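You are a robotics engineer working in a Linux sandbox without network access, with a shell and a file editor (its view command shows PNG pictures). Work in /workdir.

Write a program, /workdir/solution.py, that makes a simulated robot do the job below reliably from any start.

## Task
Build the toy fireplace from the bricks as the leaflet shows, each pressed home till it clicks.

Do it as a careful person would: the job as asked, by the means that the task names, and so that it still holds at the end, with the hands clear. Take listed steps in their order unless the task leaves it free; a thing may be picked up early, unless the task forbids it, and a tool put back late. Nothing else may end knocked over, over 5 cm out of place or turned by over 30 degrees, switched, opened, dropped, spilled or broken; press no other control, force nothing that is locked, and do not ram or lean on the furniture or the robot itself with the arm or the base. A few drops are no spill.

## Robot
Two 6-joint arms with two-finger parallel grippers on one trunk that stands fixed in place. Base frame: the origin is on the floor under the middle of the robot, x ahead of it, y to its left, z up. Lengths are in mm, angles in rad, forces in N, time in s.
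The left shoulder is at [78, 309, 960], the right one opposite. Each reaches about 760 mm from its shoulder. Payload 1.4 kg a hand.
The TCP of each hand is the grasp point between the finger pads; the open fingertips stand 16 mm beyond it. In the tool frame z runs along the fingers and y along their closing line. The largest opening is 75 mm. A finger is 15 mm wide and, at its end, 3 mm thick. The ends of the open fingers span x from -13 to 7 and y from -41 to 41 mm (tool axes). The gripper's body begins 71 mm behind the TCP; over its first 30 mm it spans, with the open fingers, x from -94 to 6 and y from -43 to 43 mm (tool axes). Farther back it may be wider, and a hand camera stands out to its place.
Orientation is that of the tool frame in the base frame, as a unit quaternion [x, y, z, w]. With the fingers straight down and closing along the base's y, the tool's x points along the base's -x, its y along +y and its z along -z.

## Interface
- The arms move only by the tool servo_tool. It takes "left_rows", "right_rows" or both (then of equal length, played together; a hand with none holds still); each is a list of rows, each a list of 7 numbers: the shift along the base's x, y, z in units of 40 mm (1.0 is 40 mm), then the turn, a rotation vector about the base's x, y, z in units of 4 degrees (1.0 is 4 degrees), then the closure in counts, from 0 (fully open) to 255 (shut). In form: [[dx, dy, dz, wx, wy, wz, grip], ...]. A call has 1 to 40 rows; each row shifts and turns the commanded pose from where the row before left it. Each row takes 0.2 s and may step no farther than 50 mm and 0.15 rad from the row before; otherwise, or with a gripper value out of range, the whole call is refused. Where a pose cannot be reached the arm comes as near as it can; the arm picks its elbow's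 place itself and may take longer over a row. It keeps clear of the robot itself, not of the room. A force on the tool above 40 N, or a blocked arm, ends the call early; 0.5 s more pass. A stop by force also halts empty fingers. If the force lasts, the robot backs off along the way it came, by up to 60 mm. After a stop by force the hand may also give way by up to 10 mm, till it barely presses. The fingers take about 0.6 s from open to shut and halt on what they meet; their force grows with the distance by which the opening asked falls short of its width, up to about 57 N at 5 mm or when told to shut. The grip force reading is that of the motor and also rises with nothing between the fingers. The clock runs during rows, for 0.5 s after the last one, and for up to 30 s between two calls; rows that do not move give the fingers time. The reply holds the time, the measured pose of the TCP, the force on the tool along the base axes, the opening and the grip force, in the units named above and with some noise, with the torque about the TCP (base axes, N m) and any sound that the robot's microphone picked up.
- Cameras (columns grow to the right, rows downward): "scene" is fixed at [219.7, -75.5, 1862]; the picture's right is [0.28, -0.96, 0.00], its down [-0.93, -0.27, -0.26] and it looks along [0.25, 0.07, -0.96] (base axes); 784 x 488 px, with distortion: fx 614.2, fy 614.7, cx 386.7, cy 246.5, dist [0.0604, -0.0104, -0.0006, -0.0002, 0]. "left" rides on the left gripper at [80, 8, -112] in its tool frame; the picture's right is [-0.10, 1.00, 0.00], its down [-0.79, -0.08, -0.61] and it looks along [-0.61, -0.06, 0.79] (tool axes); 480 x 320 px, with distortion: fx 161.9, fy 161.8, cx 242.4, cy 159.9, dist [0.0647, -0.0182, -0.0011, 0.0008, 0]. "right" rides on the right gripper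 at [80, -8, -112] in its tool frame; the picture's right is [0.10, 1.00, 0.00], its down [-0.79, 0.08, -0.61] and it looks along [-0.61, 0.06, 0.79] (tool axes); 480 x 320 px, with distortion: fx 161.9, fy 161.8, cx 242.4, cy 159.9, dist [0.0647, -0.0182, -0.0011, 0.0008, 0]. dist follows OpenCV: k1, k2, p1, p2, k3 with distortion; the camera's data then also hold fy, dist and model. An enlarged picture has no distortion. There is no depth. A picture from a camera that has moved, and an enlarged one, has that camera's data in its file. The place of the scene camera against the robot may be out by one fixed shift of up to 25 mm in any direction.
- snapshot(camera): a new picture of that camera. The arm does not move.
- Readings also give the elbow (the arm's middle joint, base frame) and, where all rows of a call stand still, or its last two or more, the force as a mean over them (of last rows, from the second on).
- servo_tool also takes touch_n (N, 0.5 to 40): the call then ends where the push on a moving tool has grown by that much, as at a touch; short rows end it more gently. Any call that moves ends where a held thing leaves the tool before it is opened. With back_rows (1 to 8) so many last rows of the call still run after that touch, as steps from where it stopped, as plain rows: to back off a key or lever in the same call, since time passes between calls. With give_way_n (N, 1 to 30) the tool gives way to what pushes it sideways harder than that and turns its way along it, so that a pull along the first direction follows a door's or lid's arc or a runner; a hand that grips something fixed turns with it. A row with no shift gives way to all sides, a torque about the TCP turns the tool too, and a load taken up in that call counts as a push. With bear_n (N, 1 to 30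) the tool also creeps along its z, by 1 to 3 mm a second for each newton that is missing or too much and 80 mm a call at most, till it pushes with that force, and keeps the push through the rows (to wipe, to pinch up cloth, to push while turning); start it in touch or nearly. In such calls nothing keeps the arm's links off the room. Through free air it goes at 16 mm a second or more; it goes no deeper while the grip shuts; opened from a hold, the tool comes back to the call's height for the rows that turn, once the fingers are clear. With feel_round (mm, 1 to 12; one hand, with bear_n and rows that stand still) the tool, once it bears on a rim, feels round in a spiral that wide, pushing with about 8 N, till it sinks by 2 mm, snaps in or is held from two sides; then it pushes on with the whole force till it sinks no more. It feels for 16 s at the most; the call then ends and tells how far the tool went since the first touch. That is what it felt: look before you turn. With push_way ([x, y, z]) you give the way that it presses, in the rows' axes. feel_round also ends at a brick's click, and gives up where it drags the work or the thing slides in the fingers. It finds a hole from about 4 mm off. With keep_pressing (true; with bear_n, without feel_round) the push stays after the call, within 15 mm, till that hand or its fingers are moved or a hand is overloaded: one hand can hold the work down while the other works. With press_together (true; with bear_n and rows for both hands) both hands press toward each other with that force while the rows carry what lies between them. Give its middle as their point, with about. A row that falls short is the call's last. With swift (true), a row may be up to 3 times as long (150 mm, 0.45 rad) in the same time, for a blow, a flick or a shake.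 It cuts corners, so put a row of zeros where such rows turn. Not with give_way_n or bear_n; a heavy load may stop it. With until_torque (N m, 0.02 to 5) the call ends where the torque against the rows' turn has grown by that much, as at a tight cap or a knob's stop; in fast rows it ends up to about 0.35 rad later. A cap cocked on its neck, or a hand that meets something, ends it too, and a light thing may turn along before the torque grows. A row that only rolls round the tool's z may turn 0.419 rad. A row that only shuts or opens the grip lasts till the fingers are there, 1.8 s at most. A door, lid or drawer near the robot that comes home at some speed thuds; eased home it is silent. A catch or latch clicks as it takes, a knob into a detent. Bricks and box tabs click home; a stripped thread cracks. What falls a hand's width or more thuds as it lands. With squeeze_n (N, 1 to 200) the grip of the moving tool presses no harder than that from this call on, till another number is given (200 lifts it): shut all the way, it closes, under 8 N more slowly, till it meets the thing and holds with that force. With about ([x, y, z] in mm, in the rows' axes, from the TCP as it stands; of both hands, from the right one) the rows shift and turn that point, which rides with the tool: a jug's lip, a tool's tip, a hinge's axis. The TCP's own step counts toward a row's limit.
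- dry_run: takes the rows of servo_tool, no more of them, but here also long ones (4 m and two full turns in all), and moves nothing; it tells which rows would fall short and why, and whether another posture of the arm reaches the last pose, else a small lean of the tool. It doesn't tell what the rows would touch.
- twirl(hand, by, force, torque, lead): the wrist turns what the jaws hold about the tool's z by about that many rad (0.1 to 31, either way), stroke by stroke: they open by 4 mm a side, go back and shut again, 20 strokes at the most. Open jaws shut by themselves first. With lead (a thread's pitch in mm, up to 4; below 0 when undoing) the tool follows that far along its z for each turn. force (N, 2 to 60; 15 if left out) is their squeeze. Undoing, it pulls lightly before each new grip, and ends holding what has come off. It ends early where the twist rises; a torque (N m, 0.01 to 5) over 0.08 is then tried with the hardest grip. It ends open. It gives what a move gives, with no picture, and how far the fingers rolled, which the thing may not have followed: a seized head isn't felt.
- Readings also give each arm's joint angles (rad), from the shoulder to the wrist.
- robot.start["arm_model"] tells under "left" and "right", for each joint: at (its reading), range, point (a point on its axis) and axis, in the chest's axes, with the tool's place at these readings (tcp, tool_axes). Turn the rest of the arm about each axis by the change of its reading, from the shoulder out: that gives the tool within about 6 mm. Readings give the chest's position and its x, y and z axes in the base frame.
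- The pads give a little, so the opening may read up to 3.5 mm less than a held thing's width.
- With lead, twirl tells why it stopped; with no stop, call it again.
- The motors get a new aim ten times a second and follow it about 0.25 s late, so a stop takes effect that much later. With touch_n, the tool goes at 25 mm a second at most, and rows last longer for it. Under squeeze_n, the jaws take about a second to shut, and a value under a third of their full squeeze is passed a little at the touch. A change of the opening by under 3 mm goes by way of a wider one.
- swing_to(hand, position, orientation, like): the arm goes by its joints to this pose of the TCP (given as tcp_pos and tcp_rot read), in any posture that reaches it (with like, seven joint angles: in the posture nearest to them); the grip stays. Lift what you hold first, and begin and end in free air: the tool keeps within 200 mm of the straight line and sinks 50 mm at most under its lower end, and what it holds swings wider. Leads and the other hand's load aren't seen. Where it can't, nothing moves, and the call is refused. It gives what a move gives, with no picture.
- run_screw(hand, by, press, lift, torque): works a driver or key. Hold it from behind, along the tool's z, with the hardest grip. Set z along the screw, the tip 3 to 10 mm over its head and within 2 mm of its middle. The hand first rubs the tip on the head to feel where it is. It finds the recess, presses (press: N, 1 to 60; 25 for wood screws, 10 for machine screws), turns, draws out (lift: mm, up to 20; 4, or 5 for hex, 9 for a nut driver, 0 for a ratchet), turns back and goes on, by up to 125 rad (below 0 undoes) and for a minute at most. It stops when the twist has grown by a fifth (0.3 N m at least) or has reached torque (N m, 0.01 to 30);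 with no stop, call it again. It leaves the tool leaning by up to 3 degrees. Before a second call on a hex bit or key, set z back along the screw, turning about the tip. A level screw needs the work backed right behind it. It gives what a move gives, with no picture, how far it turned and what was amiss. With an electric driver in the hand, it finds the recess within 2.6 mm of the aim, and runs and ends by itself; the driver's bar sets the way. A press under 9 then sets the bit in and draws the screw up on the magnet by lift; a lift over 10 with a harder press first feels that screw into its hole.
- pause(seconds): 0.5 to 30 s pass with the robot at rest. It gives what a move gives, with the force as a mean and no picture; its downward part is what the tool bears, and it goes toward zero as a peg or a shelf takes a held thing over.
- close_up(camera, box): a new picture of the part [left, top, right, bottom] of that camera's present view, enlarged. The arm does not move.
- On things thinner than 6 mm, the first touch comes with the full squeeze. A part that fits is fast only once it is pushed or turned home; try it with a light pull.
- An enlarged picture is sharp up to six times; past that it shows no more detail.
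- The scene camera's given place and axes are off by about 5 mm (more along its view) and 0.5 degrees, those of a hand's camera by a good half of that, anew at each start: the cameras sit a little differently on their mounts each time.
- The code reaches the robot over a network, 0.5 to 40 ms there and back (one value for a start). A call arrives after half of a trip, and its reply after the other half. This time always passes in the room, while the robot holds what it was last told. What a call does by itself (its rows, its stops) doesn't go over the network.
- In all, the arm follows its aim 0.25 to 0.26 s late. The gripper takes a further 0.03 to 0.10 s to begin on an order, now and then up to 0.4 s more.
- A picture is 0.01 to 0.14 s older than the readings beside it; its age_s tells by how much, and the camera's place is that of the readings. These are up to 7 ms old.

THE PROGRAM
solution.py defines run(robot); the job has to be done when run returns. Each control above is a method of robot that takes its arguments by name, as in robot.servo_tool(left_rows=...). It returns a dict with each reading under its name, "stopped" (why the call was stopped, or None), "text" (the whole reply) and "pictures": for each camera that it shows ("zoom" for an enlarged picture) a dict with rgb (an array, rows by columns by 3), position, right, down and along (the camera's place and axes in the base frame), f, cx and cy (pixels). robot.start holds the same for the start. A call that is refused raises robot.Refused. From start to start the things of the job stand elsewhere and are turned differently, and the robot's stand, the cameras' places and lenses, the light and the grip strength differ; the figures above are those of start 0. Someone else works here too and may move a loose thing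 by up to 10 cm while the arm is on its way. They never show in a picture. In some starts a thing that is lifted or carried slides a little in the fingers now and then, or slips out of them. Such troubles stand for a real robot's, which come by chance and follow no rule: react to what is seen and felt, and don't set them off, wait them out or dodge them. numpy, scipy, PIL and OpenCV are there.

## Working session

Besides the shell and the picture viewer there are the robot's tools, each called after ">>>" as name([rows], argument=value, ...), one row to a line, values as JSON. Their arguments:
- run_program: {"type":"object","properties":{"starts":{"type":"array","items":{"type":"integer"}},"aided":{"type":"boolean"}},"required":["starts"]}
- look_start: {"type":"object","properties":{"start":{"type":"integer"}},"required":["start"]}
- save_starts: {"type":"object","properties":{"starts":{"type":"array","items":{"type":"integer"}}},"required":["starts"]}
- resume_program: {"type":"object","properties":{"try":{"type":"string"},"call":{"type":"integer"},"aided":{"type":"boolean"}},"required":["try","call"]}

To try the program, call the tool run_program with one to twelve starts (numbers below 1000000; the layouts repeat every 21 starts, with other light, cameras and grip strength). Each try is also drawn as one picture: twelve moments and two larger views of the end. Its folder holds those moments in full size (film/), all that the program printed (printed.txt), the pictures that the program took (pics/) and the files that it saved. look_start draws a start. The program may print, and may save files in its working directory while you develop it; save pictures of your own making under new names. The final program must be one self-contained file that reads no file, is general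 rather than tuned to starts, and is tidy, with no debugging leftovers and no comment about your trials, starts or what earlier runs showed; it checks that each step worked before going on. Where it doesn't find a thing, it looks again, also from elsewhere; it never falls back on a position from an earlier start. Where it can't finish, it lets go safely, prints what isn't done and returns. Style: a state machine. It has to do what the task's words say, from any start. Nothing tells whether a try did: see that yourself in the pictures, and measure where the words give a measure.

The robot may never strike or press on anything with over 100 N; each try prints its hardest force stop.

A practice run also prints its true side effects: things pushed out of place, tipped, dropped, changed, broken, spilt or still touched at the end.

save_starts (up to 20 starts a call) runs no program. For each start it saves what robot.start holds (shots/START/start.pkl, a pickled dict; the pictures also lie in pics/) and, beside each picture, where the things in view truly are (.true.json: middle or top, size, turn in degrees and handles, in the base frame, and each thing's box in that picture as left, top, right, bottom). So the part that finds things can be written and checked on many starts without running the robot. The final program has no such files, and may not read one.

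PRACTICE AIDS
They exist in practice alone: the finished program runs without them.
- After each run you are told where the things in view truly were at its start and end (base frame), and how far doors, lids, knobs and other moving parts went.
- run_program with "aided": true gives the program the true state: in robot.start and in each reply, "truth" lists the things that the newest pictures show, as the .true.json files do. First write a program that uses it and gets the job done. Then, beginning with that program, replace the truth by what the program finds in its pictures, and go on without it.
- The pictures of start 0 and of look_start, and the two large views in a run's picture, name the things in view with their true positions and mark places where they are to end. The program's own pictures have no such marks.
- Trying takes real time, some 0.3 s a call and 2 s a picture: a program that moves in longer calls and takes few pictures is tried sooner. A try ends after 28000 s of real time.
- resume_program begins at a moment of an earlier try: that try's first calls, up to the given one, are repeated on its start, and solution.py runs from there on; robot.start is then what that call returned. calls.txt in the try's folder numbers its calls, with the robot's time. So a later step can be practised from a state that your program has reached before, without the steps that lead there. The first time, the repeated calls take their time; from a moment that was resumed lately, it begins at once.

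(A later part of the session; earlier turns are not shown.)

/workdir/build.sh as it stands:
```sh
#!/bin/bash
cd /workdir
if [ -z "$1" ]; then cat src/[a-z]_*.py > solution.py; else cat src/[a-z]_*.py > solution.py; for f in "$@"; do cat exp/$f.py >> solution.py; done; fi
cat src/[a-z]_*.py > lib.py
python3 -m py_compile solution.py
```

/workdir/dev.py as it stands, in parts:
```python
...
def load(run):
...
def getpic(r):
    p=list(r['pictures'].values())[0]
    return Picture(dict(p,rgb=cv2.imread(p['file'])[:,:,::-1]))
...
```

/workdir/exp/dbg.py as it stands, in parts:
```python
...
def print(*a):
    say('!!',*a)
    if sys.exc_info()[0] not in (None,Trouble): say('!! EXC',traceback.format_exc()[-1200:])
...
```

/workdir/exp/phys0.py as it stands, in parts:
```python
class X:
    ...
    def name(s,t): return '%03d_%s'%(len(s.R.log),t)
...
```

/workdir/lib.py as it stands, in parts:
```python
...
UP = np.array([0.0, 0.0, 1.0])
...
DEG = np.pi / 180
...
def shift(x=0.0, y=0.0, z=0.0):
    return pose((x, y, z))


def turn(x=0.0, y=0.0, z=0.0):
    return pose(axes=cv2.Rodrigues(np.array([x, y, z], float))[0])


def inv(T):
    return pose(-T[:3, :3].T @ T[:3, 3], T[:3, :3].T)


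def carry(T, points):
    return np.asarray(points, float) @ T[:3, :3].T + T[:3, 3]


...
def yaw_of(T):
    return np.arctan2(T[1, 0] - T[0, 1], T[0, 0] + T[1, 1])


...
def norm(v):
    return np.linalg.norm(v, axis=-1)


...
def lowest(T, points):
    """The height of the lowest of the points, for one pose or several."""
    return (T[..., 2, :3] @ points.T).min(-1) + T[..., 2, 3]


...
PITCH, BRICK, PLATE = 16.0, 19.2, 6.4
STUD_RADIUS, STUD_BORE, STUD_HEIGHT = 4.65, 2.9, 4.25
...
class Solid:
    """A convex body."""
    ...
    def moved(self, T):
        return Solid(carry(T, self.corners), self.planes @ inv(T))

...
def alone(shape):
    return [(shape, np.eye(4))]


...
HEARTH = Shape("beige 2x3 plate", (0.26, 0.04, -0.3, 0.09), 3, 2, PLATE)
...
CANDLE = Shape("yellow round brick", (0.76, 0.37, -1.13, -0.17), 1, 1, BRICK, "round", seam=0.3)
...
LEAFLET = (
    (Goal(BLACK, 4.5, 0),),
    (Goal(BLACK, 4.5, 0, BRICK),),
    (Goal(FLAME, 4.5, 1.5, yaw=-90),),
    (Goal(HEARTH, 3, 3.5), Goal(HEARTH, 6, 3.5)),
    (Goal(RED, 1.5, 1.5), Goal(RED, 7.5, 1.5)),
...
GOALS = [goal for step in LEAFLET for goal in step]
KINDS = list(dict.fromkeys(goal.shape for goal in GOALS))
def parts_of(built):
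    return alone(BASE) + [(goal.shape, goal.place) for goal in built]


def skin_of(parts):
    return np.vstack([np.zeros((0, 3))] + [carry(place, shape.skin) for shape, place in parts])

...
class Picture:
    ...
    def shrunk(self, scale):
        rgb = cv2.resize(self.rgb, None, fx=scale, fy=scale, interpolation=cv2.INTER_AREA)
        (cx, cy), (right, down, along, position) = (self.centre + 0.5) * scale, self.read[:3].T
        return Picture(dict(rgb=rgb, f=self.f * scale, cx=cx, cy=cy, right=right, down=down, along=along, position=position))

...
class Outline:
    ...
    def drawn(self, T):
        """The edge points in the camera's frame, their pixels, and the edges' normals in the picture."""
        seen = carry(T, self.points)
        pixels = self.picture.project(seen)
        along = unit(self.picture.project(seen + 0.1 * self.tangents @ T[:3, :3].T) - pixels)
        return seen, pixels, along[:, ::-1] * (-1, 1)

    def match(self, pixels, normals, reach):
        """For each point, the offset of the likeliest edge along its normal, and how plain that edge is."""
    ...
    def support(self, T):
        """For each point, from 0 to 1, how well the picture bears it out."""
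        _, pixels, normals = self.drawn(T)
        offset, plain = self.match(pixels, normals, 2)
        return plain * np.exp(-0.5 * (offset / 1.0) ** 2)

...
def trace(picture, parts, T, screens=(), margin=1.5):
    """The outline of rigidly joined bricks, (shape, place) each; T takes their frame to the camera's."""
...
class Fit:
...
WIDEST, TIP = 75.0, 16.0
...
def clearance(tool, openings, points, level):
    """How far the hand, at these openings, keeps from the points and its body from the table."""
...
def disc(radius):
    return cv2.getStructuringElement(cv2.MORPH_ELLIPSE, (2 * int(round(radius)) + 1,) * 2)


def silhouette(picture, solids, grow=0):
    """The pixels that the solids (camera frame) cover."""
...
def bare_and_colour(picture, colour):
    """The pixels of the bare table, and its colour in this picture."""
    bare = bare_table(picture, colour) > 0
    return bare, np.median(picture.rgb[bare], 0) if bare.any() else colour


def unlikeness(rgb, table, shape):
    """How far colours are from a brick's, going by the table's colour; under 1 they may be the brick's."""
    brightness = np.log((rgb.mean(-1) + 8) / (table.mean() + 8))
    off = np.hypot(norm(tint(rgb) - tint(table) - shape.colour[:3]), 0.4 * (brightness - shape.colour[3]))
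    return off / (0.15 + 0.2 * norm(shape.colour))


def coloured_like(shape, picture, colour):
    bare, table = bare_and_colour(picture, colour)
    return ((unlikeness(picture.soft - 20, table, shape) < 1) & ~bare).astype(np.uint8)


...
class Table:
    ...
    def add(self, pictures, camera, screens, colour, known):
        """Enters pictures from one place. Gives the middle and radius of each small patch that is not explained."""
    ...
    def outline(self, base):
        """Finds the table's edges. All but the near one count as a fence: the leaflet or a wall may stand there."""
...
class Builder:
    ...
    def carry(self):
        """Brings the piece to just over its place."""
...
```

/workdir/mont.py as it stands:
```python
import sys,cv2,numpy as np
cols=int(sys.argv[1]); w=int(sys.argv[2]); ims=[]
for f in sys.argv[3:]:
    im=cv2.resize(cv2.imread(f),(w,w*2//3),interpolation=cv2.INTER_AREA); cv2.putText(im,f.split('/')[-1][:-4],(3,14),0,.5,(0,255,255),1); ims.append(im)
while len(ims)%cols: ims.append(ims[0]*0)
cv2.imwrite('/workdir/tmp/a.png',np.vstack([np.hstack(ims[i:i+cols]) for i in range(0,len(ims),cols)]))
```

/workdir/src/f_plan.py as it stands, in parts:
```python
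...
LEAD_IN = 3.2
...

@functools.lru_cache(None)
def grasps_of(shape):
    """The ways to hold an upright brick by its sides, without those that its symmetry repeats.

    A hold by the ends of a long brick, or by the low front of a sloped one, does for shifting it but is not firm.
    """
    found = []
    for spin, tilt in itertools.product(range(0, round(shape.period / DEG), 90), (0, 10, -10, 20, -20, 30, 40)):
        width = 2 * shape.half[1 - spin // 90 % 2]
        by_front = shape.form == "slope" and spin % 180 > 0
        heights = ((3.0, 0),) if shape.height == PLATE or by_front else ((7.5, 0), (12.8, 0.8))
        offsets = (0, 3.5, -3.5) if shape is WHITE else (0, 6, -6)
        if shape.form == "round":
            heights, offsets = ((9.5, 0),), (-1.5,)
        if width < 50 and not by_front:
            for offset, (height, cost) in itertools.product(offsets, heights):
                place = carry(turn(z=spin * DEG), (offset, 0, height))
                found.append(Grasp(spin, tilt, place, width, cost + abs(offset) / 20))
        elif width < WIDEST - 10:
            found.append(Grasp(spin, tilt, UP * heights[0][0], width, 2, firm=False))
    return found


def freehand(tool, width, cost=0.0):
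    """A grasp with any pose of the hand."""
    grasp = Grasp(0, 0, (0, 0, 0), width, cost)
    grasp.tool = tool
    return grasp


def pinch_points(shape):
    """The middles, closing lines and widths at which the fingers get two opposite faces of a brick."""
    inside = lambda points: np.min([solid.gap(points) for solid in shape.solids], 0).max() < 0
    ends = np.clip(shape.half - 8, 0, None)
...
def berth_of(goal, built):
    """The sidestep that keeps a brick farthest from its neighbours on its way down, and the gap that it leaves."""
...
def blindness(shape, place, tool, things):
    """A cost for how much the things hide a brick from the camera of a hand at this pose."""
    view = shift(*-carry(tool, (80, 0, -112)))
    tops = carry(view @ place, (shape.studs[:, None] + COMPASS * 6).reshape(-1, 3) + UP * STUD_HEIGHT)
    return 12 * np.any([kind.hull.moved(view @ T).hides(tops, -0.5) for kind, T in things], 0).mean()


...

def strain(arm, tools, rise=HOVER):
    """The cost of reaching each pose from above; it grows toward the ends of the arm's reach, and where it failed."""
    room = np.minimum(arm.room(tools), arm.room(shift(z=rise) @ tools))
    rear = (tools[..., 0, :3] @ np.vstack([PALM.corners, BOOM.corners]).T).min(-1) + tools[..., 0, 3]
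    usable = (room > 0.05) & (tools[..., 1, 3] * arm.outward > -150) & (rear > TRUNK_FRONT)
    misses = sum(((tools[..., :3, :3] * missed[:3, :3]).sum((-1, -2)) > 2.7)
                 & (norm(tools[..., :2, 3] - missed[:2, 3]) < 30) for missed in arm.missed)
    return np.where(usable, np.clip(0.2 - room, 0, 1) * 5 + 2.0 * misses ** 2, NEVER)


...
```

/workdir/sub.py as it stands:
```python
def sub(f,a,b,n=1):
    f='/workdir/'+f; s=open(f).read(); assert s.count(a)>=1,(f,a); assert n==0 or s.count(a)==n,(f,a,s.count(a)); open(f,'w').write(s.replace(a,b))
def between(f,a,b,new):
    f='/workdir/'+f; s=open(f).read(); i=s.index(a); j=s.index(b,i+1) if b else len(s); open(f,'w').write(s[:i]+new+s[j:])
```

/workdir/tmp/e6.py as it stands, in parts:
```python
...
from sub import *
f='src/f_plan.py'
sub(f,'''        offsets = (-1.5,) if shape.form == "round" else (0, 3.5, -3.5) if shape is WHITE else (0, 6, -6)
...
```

```bash
cd /workdir && ./py mont.py 3 640 runs/026_start29/0188_gauge.jpg runs/026_start21/0368_gauge.jpg runs/026_start21/0377_gauge.jpg runs/026_start21/0385_gauge.jpg runs/026_start30/0310_gauge.jpg runs/026_start30/0314_gauge.jpg
```

```text
(no output)
```

View /workdir/tmp/a.png

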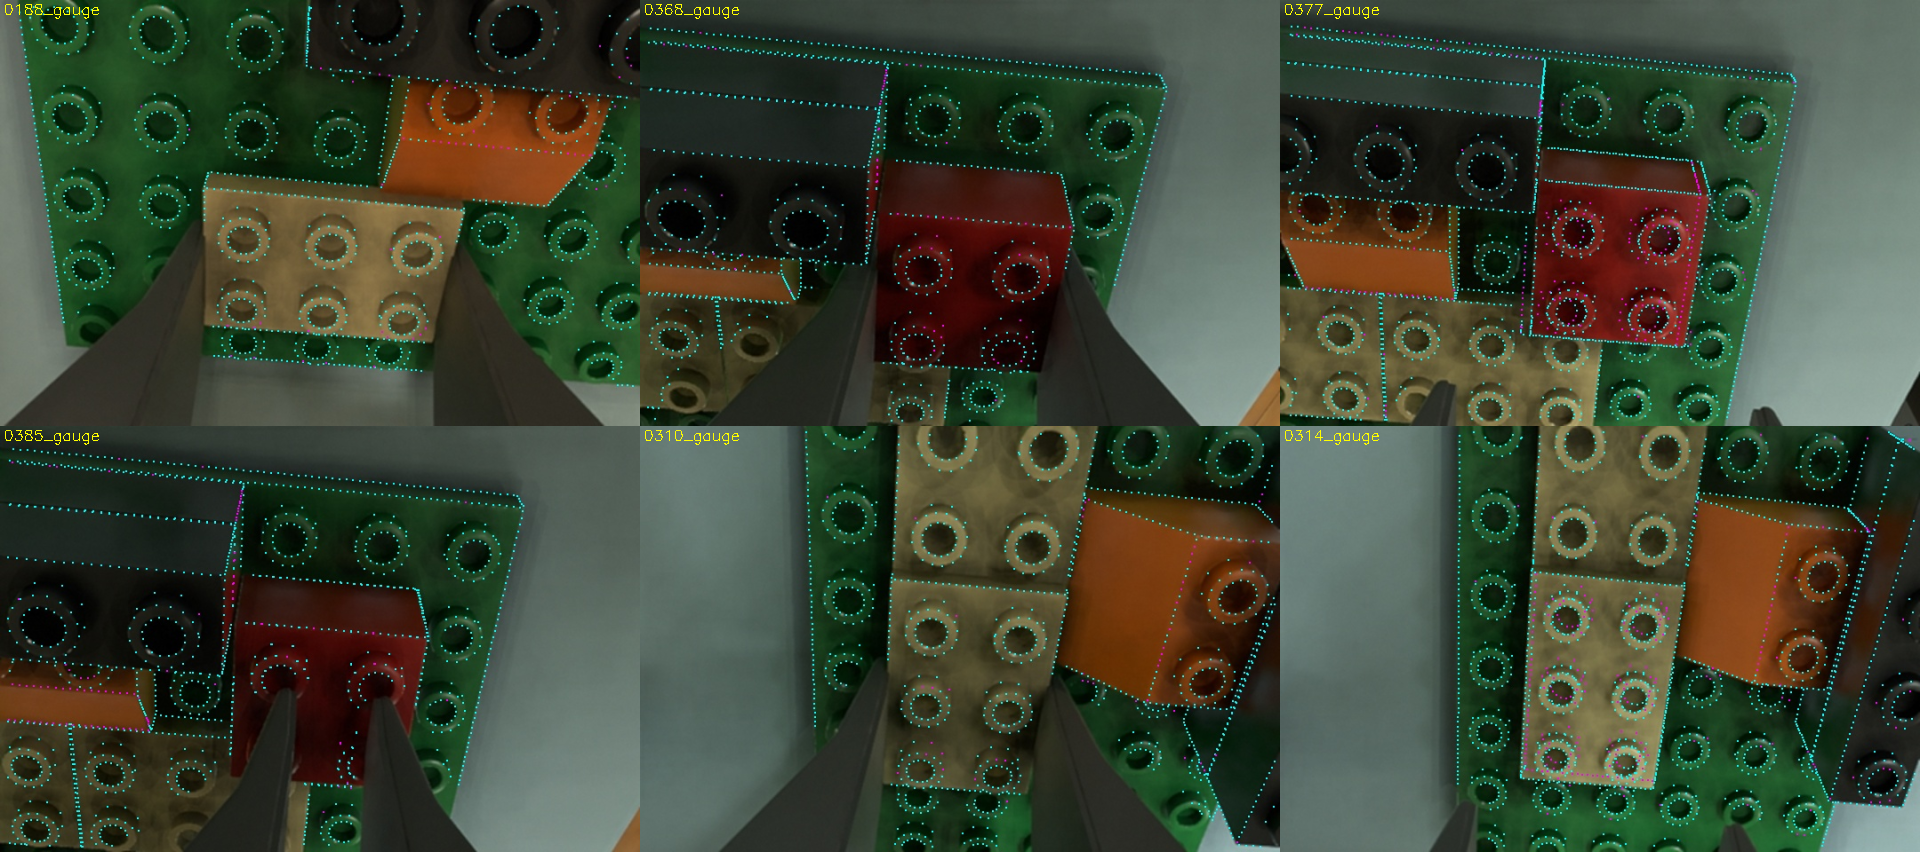

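```bash
cd /workdir && cat > tmp/h2.py <<'EOF'
from dev import *
import re
rows=[]
for d in sorted(glob.glob('runs/0[12][0-9]_start*')):
    run=d[5:]
    if int(run[:3])<18 or int(run[:3]) in (22,23,24,25) or not os.path.exists(d+'/log.txt'): continue
    st,L=pickle.load(open(d+'/log.pkl','rb'))
    head=None; g=None
    for line in open(d+'/log.txt'):
        if line.startswith('====='): head=line
        m=re.match(r'\s+(\d+) gauge .*?\[([^\]]*)\] \[[^\]]*\] F.* H \[(.*)\]',line)
        if m: g=(int(m[1]),np.array(m[2].split(),float),np.array(m[3].split(),float))
        m=re.match(r'(\d+) SEAT ->',line)
        if m and g:
            n=int(m[1]); h=re.match(r'===== (\d+) (.*) (left|right) spin (\S+) tilt (\S+) \[(.*?)\]',head); side=h[3]
            tip=np.array(h[6].split(),float)
            op=[(k,L[k-1]) for k in range(g[0]+1,n+1) if L[k-1][0]=='servo_tool' and L[k-1][1][side+'_rows'][-1][6]<254]
            if not op: continue
            k,(nm,kw,r)=op[0]; ask=75*(1-kw[side+'_rows'][-1][6]/255)
            pops=sum('pop' in str(x[2].get('heard')) for _,x in op)
            z=g[1][2] if 'beige' in h[2] else 0
            rows.append((run,k,int(h[1]),h[2][:10],h[4],h[5],tip[0],tip[1],tip[2]-7*abs(np.sin(float(h[5])*DEG))-g[2][2]+z,g[2][:3],ask,r[side+'_width'],L[k-2][2].get(side+'_width'),pops,r['time_s']-L[k-2][2]['time_s']))
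print(len(rows))
for r in rows:
    if r[11]<r[10]-1.2 or r[13] or (r[2]<7 and r[8]<6.0): print(*[('%.1f'%x if isinstance(x,float) else x) for x in r], 'BLOCK' if r[11]<r[10]-1.2 else '')
H=np.array([r[9] for r in rows]); print(np.percentile(H,[0,1,5,25,50,75,95,99,100],axis=0))
print('beige tip',np.percentile([r[8] for r in rows if 'beige' in r[3]],[0,5,25,50,75,100]))
print('free err',np.percentile([r[11]-r[10] for r in rows],[5,25,50,75,95,100]))
EOF
./py tmp/h2.py; cat tmp/g1.txt | tail -3
```

```text
616
018_start0 193 1 black 1x4  0 0 0.0 0.0 5.7 [-1.2 -0.   1.8] 24.6 24.9 15.0 0 1.3 
018_start0 310 4 beige 2x3  0 0 0.0 0.0 5.7 [0.1 0.1 0.3] 40.6 40.7 30.6 0 1.8 
018_start0 379 6 red 2x2 br 0 0 0.0 0.0 5.9 [0.5 0.1 1.6] 40.6 40.7 30.7 0 1.3 
018_start0 780 18 yellow rou 0 0 -1.5 0.0 4.6 [1.  0.2 2.9] 24.6 24.7 14.6 1 1.4 
018_start13 230 3 beige 2x3  0 0 0.0 0.0 4.8 [ 0.5 -0.   1. ] 40.6 40.7 30.6 0 1.8 
018_start13 284 4 beige 2x3  0 0 0.0 0.0 5.1 [ 0. -0.  1.] 40.6 40.8 30.7 0 1.4 
018_start13 337 5 red 2x2 br 0 0 0.0 0.0 5.0 [-1.3 -0.1  2.5] 40.6 40.5 30.8 0 1.8 
018_start16 256 3 beige 2x3  90 0 0.0 0.0 5.5 [-0.1  0.2  0.1] 56.6 56.5 46.6 0 1.6 
018_start19 262 3 beige 2x3  0 0 0.0 0.0 5.5 [ 1.2 -0.1  0. ] 40.6 40.6 30.5 0 1.8 
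018_start19 318 4 beige 2x3  0 0 0.0 0.0 5.0 [ 0.3 -0.   1.1] 40.6 40.7 30.9 0 2.0 
018_start2 213 2 orange slo 180 20 6.0 -0.0 5.9 [ 0.3 -0.1  1.6] 40.6 40.3 30.8 0 1.3 
018_start2 356 6 red 2x2 br 0 -20 6.0 0.0 4.3 [-0.4  0.   3.2] 40.6 40.9 31.0 0 1.4 
018_start9 269 3 beige 2x3  90 0 0.0 0.0 5.4 [-0.1  1.   0.8] 56.6 56.8 46.6 0 1.3 
018_start9 327 4 beige 2x3  0 0 0.0 0.0 5.1 [-0.6  0.1  1.2] 40.6 40.6 30.7 0 1.4 
019_start1 215 3 beige 2x3  90 -10 0.0 0.0 5.9 [-0.   0.8 -0.5] 56.6 56.8 46.6 0 1.3 
019_start1 272 4 beige 2x3  0 10 -6.0 0.0 5.9 [0.3 0.1 0.1] 40.6 40.2 30.5 0 1.3 
019_start11 128 0 black 1x4  0 0 0.0 0.0 5.8 [-0.1  0.1  1.7] 24.6 24.9 14.7 0 1.7 
019_start12 190 1 black 1x4  0 0 0.0 0.0 5.7 [0.7 0.2 1.8] 24.6 24.8 14.4 0 1.3 
019_start12 241 3 beige 2x3  90 0 0.0 0.0 4.9 [-0.   0.3  0.7] 56.6 57.0 46.8 0 1.4 
019_start12 299 4 beige 2x3  0 0 0.0 0.0 6.0 [-0.1 -0.1  0. ] 40.6 40.7 30.9 0 1.3 
019_start18 214 2 orange slo 0 -20 0.0 0.0 5.4 [0.5 0.  2.1] 40.6 40.5 30.6 0 1.1 
019_start18 239 3 beige 2x3  90 0 0.0 0.0 5.4 [-0.1  0.6  0.4] 56.6 57.0 46.8 0 2.0 
019_start18 274 4 beige 2x3  0 10 6.0 0.0 6.0 [-1.5 -0.1  0.2] 40.6 40.6 30.4 0 1.3 
019_start4 197 2 orange slo 180 20 6.0 -0.0 5.9 [1.  0.1 1.6] 40.6 40.7 30.7 0 1.4 
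019_start5 168 1 black 1x4  0 30 -6.0 0.0 3.7 [-2.6  0.4  3.8] 24.6 24.6 14.8 0 1.1 
019_start5 322 5 red 2x2 br 0 0 0.0 0.0 5.4 [1.3 0.  2.1] 40.6 40.8 30.6 0 1.3 
020_start14 216 3 beige 2x3  0 0 0.0 0.0 5.7 [ 0.2 -0.   0.2] 40.6 40.7 30.6 0 1.3 
020_start14 327 6 red 2x2 br 0 20 -6.0 0.0 3.9 [-1.9 -0.1  3.6] 40.6 40.7 30.8 0 1.3 
020_start15 185 2 orange slo 0 -10 0.0 0.0 6.0 [ 0.6 -0.1  1.5] 40.6 40.7 30.7 0 1.4 
020_start15 211 3 beige 2x3  90 10 0.0 0.0 5.4 [-0.  -0.5  0.5] 56.6 56.3 46.7 0 1.4 
020_start17 237 3 beige 2x3  90 0 0.0 0.0 5.9 [ 0. -0. -0.] 56.6 56.9 46.5 0 1.3 
020_start17 275 4 beige 2x3  0 10 -6.0 0.0 5.8 [ 0.1 -0.1  0.4] 40.6 40.4 30.5 0 1.4 
020_start19 305 4 beige 2x3  0 0 0.0 0.0 5.9 [-0.6 -0.1  0.3] 40.6 40.5 30.8 0 1.3 
020_start3 300 4 beige 2x3  0 0 0.0 0.0 5.0 [-0.1  0.   1.1] 40.6 40.8 30.8 0 1.7 
020_start3 335 5 red 2x2 br 0 20 -6.0 0.0 5.6 [-1.1  0.   1.9] 40.6 40.6 30.7 0 1.6 
020_start5 247 3 beige 2x3  90 0 0.0 0.0 5.0 [-0.   0.7  1. ] 56.6 56.6 46.8 0 1.8 
020_start5 303 4 beige 2x3  0 10 -6.0 0.0 4.3 [1.3 0.1 1.4] 40.6 40.5 30.4 0 1.7 
020_start6 190 3 beige 2x3  90 0 0.0 0.0 4.1 [-0.1  0.2  1.8] 56.6 50.0 47.0 0 5.9 BLOCK
020_start7 174 1 black 1x4  0 0 0.0 0.0 5.5 [ 0.  -0.1  2. ] 24.3 24.6 14.6 0 1.8 
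020_start7 243 3 beige 2x3  90 0 0.0 0.0 5.1 [0.  0.8 0.9] 56.6 56.9 46.8 0 1.4 
020_start7 299 4 beige 2x3  0 0 0.0 0.0 5.3 [-0.2 -0.1  0.6] 40.6 40.5 30.8 0 1.1 
020_start7 664 15 grey slope 0 0 0.0 0.0 6.9 [1.4 0.1 0.6] 40.6 40.5 30.7 1 1.3 
020_start8 171 2 orange slo 0 -20 -6.0 0.0 5.7 [0.3 0.1 1.8] 40.6 40.7 30.5 0 1.3 
020_start8 208 3 beige 2x3  90 0 0.0 0.0 4.6 [-0.1 -0.2  1.5] 56.6 49.6 46.6 0 5.9 BLOCK
021_start27 196 3 beige 2x3  90 0 0.0 0.0 5.5 [-0.1  0.1  0.2] 56.6 49.7 47.0 0 5.9 BLOCK
021_start27 233 4 beige 2x3  0 0 0.0 0.0 5.7 [0.2 0.  0.5] 40.6 33.8 30.7 0 5.9 BLOCK
021_start38 152 1 black 1x4  0 -10 0.0 0.0 5.2 [0.  0.2 2.3] 24.3 24.5 14.5 0 1.1 
021_start38 203 3 beige 2x3  90 0 0.0 0.0 5.3 [ 0.  -0.5  0.8] 56.6 56.7 46.6 0 1.1 
021_start6 225 4 beige 2x3  0 0 0.0 0.0 6.0 [ 0.6 -0.   0.1] 40.6 40.5 30.7 0 1.3 
021_start8 173 2 orange slo 0 -20 -6.0 0.0 5.9 [-0.   0.   1.6] 40.6 40.5 30.4 0 1.8 
021_start8 207 3 beige 2x3  90 0 0.0 0.0 5.6 [-0.1 -0.6  0.3] 56.6 56.6 46.9 0 1.3 
026_start21 303 4 beige 2x3  0 0 0.0 0.0 4.6 [0.7 0.1 1.3] 40.6 33.5 30.9 0 5.9 BLOCK
026_start21 371 6 red 2x2 br 0 0 0.0 0.0 4.9 [-0.2  0.1  2.6] 40.6 33.9 30.9 1 5.9 BLOCK
026_start22 179 2 orange slo 0 -20 0.0 0.0 5.9 [ 0.7 -0.1  1.6] 40.6 40.3 30.5 0 1.7 
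026_start22 214 3 beige 2x3  90 -10 0.0 0.0 5.6 [0.  0.3 0.4] 56.6 56.8 46.7 0 1.7 
026_start23 256 4 beige 2x3  0 10 -6.0 0.0 4.6 [0.  0.  1.9] 40.6 40.7 30.4 0 1.3 
026_start23 294 5 red 2x2 br 0 20 -6.0 0.0 4.6 [-2.4 -0.   2.9] 40.6 40.7 30.9 0 1.4 
026_start24 255 3 beige 2x3  0 0 0.0 0.0 5.5 [-0.5  0.1  0.4] 40.6 41.0 30.6 0 1.7 
026_start24 344 5 red 2x2 br 0 20 -6.0 0.0 5.8 [-0.6 -0.1  1.7] 40.6 40.7 30.9 0 1.3 
026_start27 223 4 beige 2x3  0 0 0.0 0.0 5.6 [0.4 0.  0.6] 40.6 33.7 30.4 0 5.9 BLOCK
026_start28 128 0 black 1x4  0 0 0.0 0.0 5.9 [ 1.1 -0.3  1.6] 24.3 24.7 14.9 0 1.3 
026_start28 171 1 black 1x4  0 0 0.0 0.0 5.7 [ 1.1 -0.3  1.8] 24.3 24.8 14.7 0 1.8 
026_start28 286 4 beige 2x3  0 0 0.0 0.0 5.7 [ 0.4 -0.1  0.2] 40.6 40.7 30.8 0 1.3 
026_start28 349 6 red 2x2 br 0 20 -6.0 0.0 5.2 [-0.5  0.1  2.3] 40.6 40.9 30.9 0 1.3 
026_start29 112 0 black 1x4  0 0 0.0 0.0 5.9 [0.  0.4 1.6] 24.3 24.6 14.5 0 1.3 
026_start29 190 3 beige 2x3  90 0 0.0 0.0 5.5 [-0.1  0.8  0.5] 56.6 49.7 46.5 0 5.9 BLOCK
026_start30 195 1 black 1x4  0 0 0.0 0.0 5.1 [-0.  -0.1  2.4] 24.3 23.8 14.8 0 1.1 
026_start30 262 3 beige 2x3  90 0 0.0 0.0 5.2 [-0.1  1.8  0.8] 56.6 56.6 46.8 0 1.3 
026_start30 312 4 beige 2x3  0 0 0.0 0.0 5.2 [-1.2  0.1  1.3] 40.6 40.8 30.8 1 1.4 
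026_start31 318 4 beige 2x3  0 0 0.0 0.0 5.5 [-1.8  0.1  0.2] 40.6 40.6 30.6 0 1.3 
026_start31 378 6 red 2x2 br 0 20 -6.0 0.0 5.4 [-2.7  0.2  2.1] 40.6 40.8 30.7 0 1.1 
[[-3.   -2.   -3.4 ]
 [-1.9  -1.   -1.58]
 [-1.4  -0.4  -0.8 ]
 [-0.5  -0.1  -0.1 ]
 [ 0.    0.    0.4 ]
 [ 0.3   0.1   0.9 ]
 [ 1.12  0.4   1.9 ]
 [ 1.7   1.    2.8 ]
 [ 2.4   1.8   3.8 ]]
beige tip [4.14 4.62 5.4  5.86 6.36 7.23]
free err [-0.3 -0.1  0.   0.1  0.3  0.6]
522 grey sloped brick 0.7489426912772914
534 grey sloped brick 0.6749356082318945
535 grey sloped brick 0.7625549931749428
```

```bash
cd /workdir && cat sub.py; cp -r src src026; cat > tmp/e1.py <<'EOF'
from sub import *
f='src/f_plan.py'
sub(f,"((7.5, 0), (12.8, 0.8))","((9.5, 0), (12.8, 0.8))")
between(f,'@functools.lru_cache(None)\ndef fittings','def strain(','''@functools.lru_cache(None)
def neighbours_of(goal, built):
    """Points on all that stands higher than the studs which a brick goes onto."""
    points = skin_of(parts_of(built))
    return points[points[:, 2] > goal.place[2, 3] + STUD_HEIGHT + 0.5]


@functools.lru_cache(None)
def fittings(goal, built):
    """The holds with which the hand fits in at a goal: grasps, the brick's poses, openings to let go, and costs."""
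    points, (sidestep, berth), found = neighbours_of(goal, built), berth_of(goal, built), []
    for grasp, twin in itertools.product(grasps_of(goal.shape), goal.shape.twins):
        tool, options = shift(z=LEAD_IN * (goal.shape is HEARTH)) @ goal.place @ twin @ grasp.tool, []
        for spare, cost in ((9, 0), (5, 0.7)) if grasp.firm and grasp.tilt <= 30 else ():
            gap = min(clearance(tool, (grasp.width, grasp.width + spare), points, 0),
                      clearance(shift(*sidestep + 9 * UP) @ tool, (grasp.width,), points, 0))
            options += [(cost + max(0, 5 - gap) ** 2 / 5, grasp.width + spare)] * int(gap > 1.4)
        if options:
            cost, release = min(options)
            cost += 5 * (berth < 2) + grasp.cost + (grasp.tilt / 20) ** 2
            for drop in (0, BRICK) if goal.shape is CANDLE else (0,):
                cost += blindness(goal.shape, shift(z=-drop) @ goal.place, tool, parts_of(built))
            found.append((grasp, goal.place @ twin, release, cost))
    return sorted(found, key=lambda item: item[-1])


def fits_in(move, built):
    """Whether the hand, as it now holds the piece, has room to set it on its studs and to open."""
    tool = shift(z=LEAD_IN) @ move.target @ inv(move.held)
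    return clearance(tool, (move.grasp.width, move.release), skin_of(parts_of(built)), 0) > 0.3


''')
EOF
./py tmp/e1.py; ./build.sh; cat > tmp/h3.py <<'EOF'
from dev import *
built=frozenset()
for step in LEAFLET:
    for g in step:
        for b in {built, built|(set(step)-{g})}:
            F=fittings(g,frozenset(b)); P=neighbours_of(g,frozenset(b)); print(GOALS.index(g),g.shape.name,len(b),len(F))
            seen=set()
            for gr,pl,rel,c in F:
                key=round(yaw_of(pl@turn(z=gr.spin*DEG))/DEG/90)%4
                if key in seen: continue
                seen.add(key); tool=shift(z=LEAD_IN*(g.shape is HEARTH))@pl@gr.tool
                print('     dir',key*90,'tilt',gr.tilt,carry(gr.tool,UP*TIP).round(1),'sp %.0f c %.1f gap %.1f all %.1f'%(rel-gr.width,c,clearance(tool,(gr.width,rel),P,0),clearance(tool,(gr.width,rel),skin_of(parts_of(b)),0)))
    built|=set(step)
EOF
./py tmp/h3.py | grep -v "gap \(1[0-9]\|20\|[5-9]\)\.. all \([3-9]\|1[0-9]\|20\)\."
```

```text
def sub(f,a,b,n=1):
    f='/workdir/'+f; s=open(f).read(); assert s.count(a)>=1,(f,a); assert n==0 or s.count(a)==n,(f,a,s.count(a)); open(f,'w').write(s.replace(a,b))
def between(f,a,b,new):
    f='/workdir/'+f; s=open(f).read(); i=s.index(a); j=s.index(b,i+1) if b else len(s); open(f,'w').write(s[:i]+new+s[j:])
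0 black 1x4 brick 0 72
1 black 1x4 brick 1 72
2 orange sloped brick 2 31
     dir 90 tilt 20 [ 6.  -0.  11.9] sp 9 c 1.8 gap 4.7 all 4.7
3 beige 2x3 plate 3 44
     dir 90 tilt 0 [0. 0. 3.] sp 9 c 0.0 gap 6.5 all 2.0
     dir 270 tilt 0 [0. 0. 3.] sp 9 c 0.0 gap 9.7 all 1.9
     dir 180 tilt 0 [6. 0. 3.] sp 9 c 0.3 gap 7.7 all 1.9
     dir 0 tilt 10 [-6.   0.   4.2] sp 9 c 1.5 gap 2.9 all 1.8
3 beige 2x3 plate 4 14
     dir 180 tilt 0 [6. 0. 3.] sp 9 c 0.3 gap 7.7 all 1.9
     dir 0 tilt 10 [-6.   0.   4.2] sp 9 c 1.5 gap 2.9 all 1.8
4 beige 2x3 plate 4 14
     dir 0 tilt 0 [6. 0. 3.] sp 9 c 0.3 gap 7.7 all 1.9
     dir 180 tilt 10 [-6.   0.   4.2] sp 9 c 1.7 gap 2.7 all 1.8
4 beige 2x3 plate 3 44
     dir 90 tilt 0 [0. 0. 3.] sp 9 c 0.0 gap 6.5 all 2.0
     dir 270 tilt 0 [0. 0. 3.] sp 9 c 0.0 gap 9.7 all 1.9
     dir 0 tilt 0 [6. 0. 3.] sp 9 c 0.3 gap 7.7 all 1.9
     dir 180 tilt 10 [-6.   0.   4.2] sp 9 c 1.7 gap 2.7 all 1.8
5 red 2x2 brick 5 51
     dir 180 tilt 0 [6.  0.  9.5] sp 9 c 1.1 gap 2.9 all 2.9
     dir 90 tilt 20 [-6.   0.  11.9] sp 9 c 1.8 gap 4.7 all 4.7
     dir 0 tilt 20 [-6.   0.  11.9] sp 9 c 1.8 gap 4.4 all 4.4
5 red 2x2 brick 6 51
     dir 180 tilt 0 [6.  0.  9.5] sp 9 c 1.1 gap 2.9 all 2.9
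     dir 90 tilt 20 [-6.   0.  11.9] sp 9 c 1.8 gap 4.7 all 4.7
     dir 0 tilt 20 [-6.   0.  11.9] sp 9 c 1.8 gap 4.4 all 4.4
6 red 2x2 brick 5 51
     dir 0 tilt 0 [6.  0.  9.5] sp 9 c 1.1 gap 2.9 all 2.9
     dir 90 tilt 20 [-6.   0.  11.9] sp 9 c 1.8 gap 4.7 all 4.7
     dir 180 tilt 20 [-6.   0.  11.9] sp 9 c 1.8 gap 4.4 all 4.4
6 red 2x2 brick 6 51
     dir 0 tilt 0 [6.  0.  9.5] sp 9 c 1.1 gap 2.9 all 2.9
     dir 90 tilt 20 [-6.   0.  11.9] sp 9 c 1.8 gap 4.7 all 4.7
     dir 180 tilt 20 [-6.   0.  11.9] sp 9 c 1.8 gap 4.4 all 4.4
7 red 2x2 brick 7 106
     dir 90 tilt 10 [ 0.   0.  10.7] sp 9 c 0.6 gap 3.8 all 3.8
     dir 0 tilt 10 [ 0.   0.  10.7] sp 9 c 0.6 gap 3.8 all 3.8
7 red 2x2 brick 8 106
     dir 90 tilt 10 [ 0.   0.  10.7] sp 9 c 0.6 gap 3.8 all 3.8
     dir 0 tilt 10 [ 0.   0.  10.7] sp 9 c 0.6 gap 3.8 all 3.8
8 red 2x2 brick 8 106
     dir 90 tilt 10 [ 0.   0.  10.7] sp 9 c 0.6 gap 3.8 all 3.8
     dir 180 tilt 10 [ 0.   0.  10.7] sp 9 c 0.6 gap 3.8 all 3.8
8 red 2x2 brick 7 106
     dir 90 tilt 10 [ 0.   0.  10.7] sp 9 c 0.6 gap 3.8 all 3.8
     dir 180 tilt 10 [ 0.   0.  10.7] sp 9 c 0.6 gap 3.8 all 3.8
9 white arch 9 72
9 white arch 11 72
10 white 1x2 brick 9 144
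10 white 1x2 brick 11 24
     dir 0 tilt 20 [-0.  -3.5 15.2] sp 9 c 2.6 gap 4.0 all 4.0
11 white 1x2 brick 9 144
11 white 1x2 brick 11 24
     dir 180 tilt 20 [-0.  -3.5 15.2] sp 9 c 2.6 gap 4.0 all 4.0
12 brown 2x4 plate 13 36
12 brown 2x4 plate 12 36
13 brown 2x4 plate 13 36
13 brown 2x4 plate 12 36
14 grey sloped brick 15 52
     dir 0 tilt 0 [ 6.  -0.   9.5] sp 9 c 0.4 gap 4.2 all 4.2
14 grey sloped brick 14 72
15 grey sloped brick 15 52
     dir 180 tilt 0 [ 6.  -0.   9.5] sp 9 c 0.4 gap 4.2 all 4.2
15 grey sloped brick 14 72
16 grey 2x2 brick 18 144
16 grey 2x2 brick 16 144
17 yellow round brick 18 126
     dir 0 tilt 0 [-1.5  0.   9.5] sp 9 c 0.2 gap 4.3 all 4.3
17 yellow round brick 16 144
18 yellow round brick 16 144
18 yellow round brick 18 125
     dir 180 tilt 0 [-1.5  0.   9.5] sp 9 c 0.2 gap 4.3 all 4.3
```

```bash
cd /workdir && cat > tmp/h4.py <<'EOF'
from dev import *
import collections
C=collections.Counter()
for d in sorted(glob.glob('runs/0[12][0-9]_start*')):
    if int(d[5:8])<15 or not os.path.exists(d+'/log.pkl'): continue
    st,L=pickle.load(open(d+'/log.pkl','rb'))
    for n,k,r in L: C[(n,str(r.get('heard')))]+=1
print(C)
EOF
./py tmp/h4.py; cat st.py; for r in 018 019 020 021; do ./st.py $r | grep -v '^   ' | tr ' ' '\n' | grep 'O\|X\|M\|!\|r|' | tr '\n' ' '; echo; done
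```

```text
Counter({('servo_tool', 'None'): 19912, ('close_up', 'None'): 16788, ('servo_tool', 'click'): 787, ('servo_tool', 'click, pop'): 33, ('servo_tool', 'pop'): 15, ('servo_tool', 'click, pop, click'): 10, ('servo_tool', 'click, pop, click, pop'): 3, ('servo_tool', 'click, pop, click, pop, click, pop'): 2, ('servo_tool', 'thud'): 2, ('servo_tool', 'click, pop, click, pop, click, pop, click, pop'): 1, ('servo_tool', 'pop, click'): 1, ('servo_tool', 'pop, pop, thud, thud'): 1})
#!/usr/bin/env python3
# st.py RUNPREFIX : per-try statistics from log.txt
import sys,glob,re
for d in sorted(glob.glob('/workdir/runs/%s*'%sys.argv[1])):
    try: L=open(d+'/log.txt').read().split('\n')
    except Exception: print(d,'no log'); continue
    segs=[];cur=None
    for l in L:
        if l.startswith('====='):
            w=l.split(); cur=dict(n=w[1],name=w[2][:3]+('' if 'GOAL' in l else '~'),ev=''); segs.append(cur)
        elif cur is not None:
            if ' nudge ' in l: cur['ev']+='n'
            elif re.search(r'\d push ',l): cur['ev']+='P' if l.rstrip().endswith("'click']") else 'p'
            elif re.search(r'\d rock ',l): cur['ev']+='R' if l.rstrip().endswith("'click']") else 'r'
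            elif '-> PRESS' in l: cur['ev']+='|'
            elif '-> RETAKE' in l: cur['ev']+='X'
            elif 'RAKE ->' in l: cur['ev']+='K'
            elif 'DRAG ->' in l: cur['ev']+='D'
            elif l.startswith('!!') and 'is built' not in l: cur['ev']+='!'
            if 'play' in l and 'pop' in l: cur['ev']+='O'
            if 'play' in l and 'thud' in l: cur['ev']+='T'
    print(d.split('/')[-1],' '.join('%s:%s'%(s['name'],s['ev']) for s in segs))
    n=0
    for l in L:
        m=re.match(r'\s*(\d+) ',l)
        if m: n=m.group(1)
        if l.startswith('!!') or 'Traceback' in l: print('     ',n,l[:150])
gre:nnpOr yel:OP yel:nPO!| ora:nnnpr|P gre~:! gre:nnOpOr|n yel:pr|!|!|!|!|!|! gre:nOpR gre:OpOr|P yel:! bla:nnnOpOR red:! whi:OpR gre:nnpOR 
ora:nnnnOpR gre:nPO gre:nnpr|P red:nnOpOR bro~:! gre:OpOr|P gre~:D! red:! bla:npnpnnnnnnnnnnnnn!nnnnpnpnpnpnpnpnnnnnpn!npnpnpnpnpnpnpnpnnnnn!!!!!!! yel:nnnnnnnnnnnnnn!nnnnn ora:nnOP whi:nnnnpnOpOr ora:nnpr|pR gre:nnnOpR gre:OpR bla:!nP yel:nnnnnn!OT!!!!!!!! 
red:nOP gre:nnOpR bla:nnnnnnp!|npR gre~:! gre:npOr|pR red~:! gre:nOpR yel:!n bla:nnnnnn!|nP gre:OpR bei:!!!!!!!!! gre:nnOpRO| ora:nnnOpOR bei:!!!!!!!!! 
red:OpOR whi:! red:nnPO|P gre:pOr| gre:OpOr|P ora:!P gre~:! gre:PO| 
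```

```bash
cd /workdir && cat > tmp/g2.py <<'EOF'
from dev import *
from importlib import import_module
G=pickle.load(open('tmp/g1.pkl','rb')); st,L=load('025_start4')
TRUE={112,114,126,127,133,146,151,160,169,254,274,292,326,380}
for g in G:
    pic=getpic(L[g['n']-1][2]); shape=KINDS[g['k']]; sc=[Solid(*s) for s in g['screens']]; T=g['T']
    fine=pic.shrunk(min(1,T[2,3]/pic.f/.42))
    fit=Fit(T,trace(fine,alone(shape),T,sc))
    if not len(fit.outline): continue
    solids=[s.moved(T) for s in shape.solids]
    inside=cv2.erode(silhouette(pic,solids),disc(2))>0
    like=coloured_like(shape,pic,g['col'])>0
    bare,table=bare_and_colour(pic,g['col']); raw=unlikeness(pic.soft-20,table,shape)<1
    px=pic.f/T[2,3]
    ring=(silhouette(pic,[shape.hull.moved(T)],6*px)>silhouette(pic,[shape.hull.moved(T)],1.5*px))
    pix=fit.outline.drawn(T)[1]
    rim=cv2.erode(silhouette(fine,[shape.hull.moved(T)]),disc(2))[pix[:,1].round().astype(int),pix[:,0].round().astype(int)]==0
    P=fit.outline.points[rim]; s=fit.support[rim]; W=norm(P[:,None]-P)<8
    worst=(W@s/W.sum(1)).min() if len(P) else 0
    print(g['n'],'T' if g['n'] in TRUE else '-',shape.name[:9],'q %.2f vis %.2f h %5.1f like %.2f raw %.2f ring %.2f rim %.2f worst %.2f'%(fit.quality,len(fit.outline)/len(trace(fine,alone(shape),T)),lowest(g['cam']@T,shape.hull.corners)-g['level'],like[inside].mean(),raw[inside].mean(),like[ring].mean(),s.mean(),worst))
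EOF
./py tmp/g2.py 2>&1 | sort -k2,2 -s
```

```text
109 - black 1x4 q 0.70 vis 0.75 h -10.8 like 0.12 raw 0.12 ring 0.11 rim 0.70 worst 0.38
110 - black 1x4 q 0.74 vis 1.00 h  -9.7 like 0.29 raw 0.29 ring 0.33 rim 0.81 worst 0.24
111 - black 1x4 q 0.53 vis 1.00 h -10.6 like 1.00 raw 1.00 ring 0.38 rim 0.47 worst 0.00
113 - white 1x2 q 0.81 vis 0.62 h  -7.7 like 1.00 raw 1.00 ring 0.14 rim 0.97 worst 0.90
115 - grey slop q 0.73 vis 1.00 h -13.2 like 0.81 raw 0.81 ring 0.15 rim 0.66 worst 0.01
123 - black 1x4 q 0.34 vis 1.00 h -26.6 like 1.00 raw 1.00 ring 0.68 rim 0.50 worst 0.01
124 - black 1x4 q 0.54 vis 1.00 h -12.0 like 1.00 raw 1.00 ring 0.65 rim 0.70 worst 0.06
125 - black 1x4 q 0.62 vis 1.00 h -13.1 like 0.21 raw 0.21 ring 0.27 rim 0.76 worst 0.21
138 - black 1x4 q 0.71 vis 1.00 h  -0.2 like 0.08 raw 0.08 ring 0.25 rim 0.64 worst 0.04
139 - grey slop q 0.77 vis 1.00 h  -4.3 like 0.95 raw 0.95 ring 0.36 rim 0.74 worst 0.04
140 - grey slop q 0.52 vis 1.00 h -27.7 like 1.00 raw 1.00 ring 0.41 rim 0.51 worst 0.01
218 - white 1x2 q 0.67 vis 0.89 h   7.4 like 0.40 raw 0.40 ring 0.00 rim 0.68 worst 0.02
306 - black 1x4 q 0.51 vis 1.00 h -25.8 like 0.86 raw 0.86 ring 0.10 rim 0.69 worst 0.01
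307 - black 1x4 q 0.49 vis 1.00 h -26.0 like 1.00 raw 1.00 ring 0.23 rim 0.72 worst 0.02
308 - black 1x4 q 0.49 vis 1.00 h -33.2 like 0.17 raw 1.00 ring 0.34 rim 0.51 worst 0.03
473 - grey slop q 0.60 vis 1.00 h  -0.6 like 0.00 raw 0.00 ring 0.15 rim 0.65 worst 0.29
505 - grey slop q 0.65 vis 1.00 h -16.8 like 0.39 raw 0.39 ring 0.49 rim 0.52 worst 0.06
506 - grey slop q 0.70 vis 1.00 h   9.5 like 0.00 raw 0.00 ring 0.07 rim 0.76 worst 0.31
519 - grey slop q 0.59 vis 0.92 h  -1.5 like 0.44 raw 0.73 ring 0.40 rim 0.65 worst 0.01
520 - grey slop q 0.57 vis 1.00 h -11.0 like 0.90 raw 0.97 ring 0.65 rim 0.59 worst 0.02
521 - grey slop q 0.61 vis 1.00 h -13.9 like 0.16 raw 0.53 ring 0.10 rim 0.59 worst 0.06
522 - grey slop q 0.62 vis 1.00 h -15.3 like 0.66 raw 0.66 ring 0.39 rim 0.65 worst 0.15
534 - grey slop q 0.66 vis 1.00 h  -7.9 like 0.67 raw 0.75 ring 0.37 rim 0.65 worst 0.01
535 - grey slop q 0.59 vis 1.00 h -15.5 like 0.88 raw 0.88 ring 0.30 rim 0.62 worst 0.01
112 T red 2x2 b q 0.89 vis 1.00 h  -2.9 like 0.81 raw 0.81 ring 0.00 rim 0.92 worst 0.70
114 T brown 2x4 q 0.90 vis 0.96 h  -2.5 like 0.77 raw 0.77 ring 0.00 rim 0.87 worst 0.46
126 T red 2x2 b q 0.93 vis 1.00 h  -0.9 like 0.62 raw 0.62 ring 0.00 rim 0.95 worst 0.87
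127 T white 1x2 q 0.84 vis 1.00 h  -0.6 like 0.79 raw 0.79 ring 0.00 rim 0.81 worst 0.54
133 T red 2x2 b q 0.90 vis 1.00 h  -1.4 like 0.80 raw 0.80 ring 0.00 rim 0.95 worst 0.90
146 T grey slop q 0.88 vis 1.00 h  -1.9 like 0.35 raw 0.38 ring 0.12 rim 0.73 worst 0.46
151 T yellow ro q 0.90 vis 1.00 h   0.1 like 0.49 raw 0.49 ring 0.00 rim 0.93 worst 0.84
160 T orange sl q 0.93 vis 1.00 h  -2.2 like 0.64 raw 0.64 ring 0.00 rim 0.87 worst 0.25
169 T yellow ro q 0.92 vis 1.00 h   1.4 like 0.92 raw 0.92 ring 0.00 rim 0.93 worst 0.89
254 T red 2x2 b q 0.88 vis 1.00 h  -0.5 like 0.82 raw 0.82 ring 0.00 rim 0.93 worst 0.82
274 T white 1x2 q 0.78 vis 1.00 h   1.2 like 0.94 raw 0.94 ring 0.00 rim 0.89 worst 0.67
292 T red 2x2 b q 0.87 vis 1.00 h   0.4 like 0.90 raw 0.90 ring 0.00 rim 0.92 worst 0.77
326 T grey slop q 0.83 vis 1.00 h  -1.4 like 0.21 raw 0.40 ring 0.09 rim 0.70 worst 0.06
380 T yellow ro q 0.87 vis 1.00 h  -2.3 like 0.75 raw 0.75 ring 0.00 rim 0.90 worst 0.81
```

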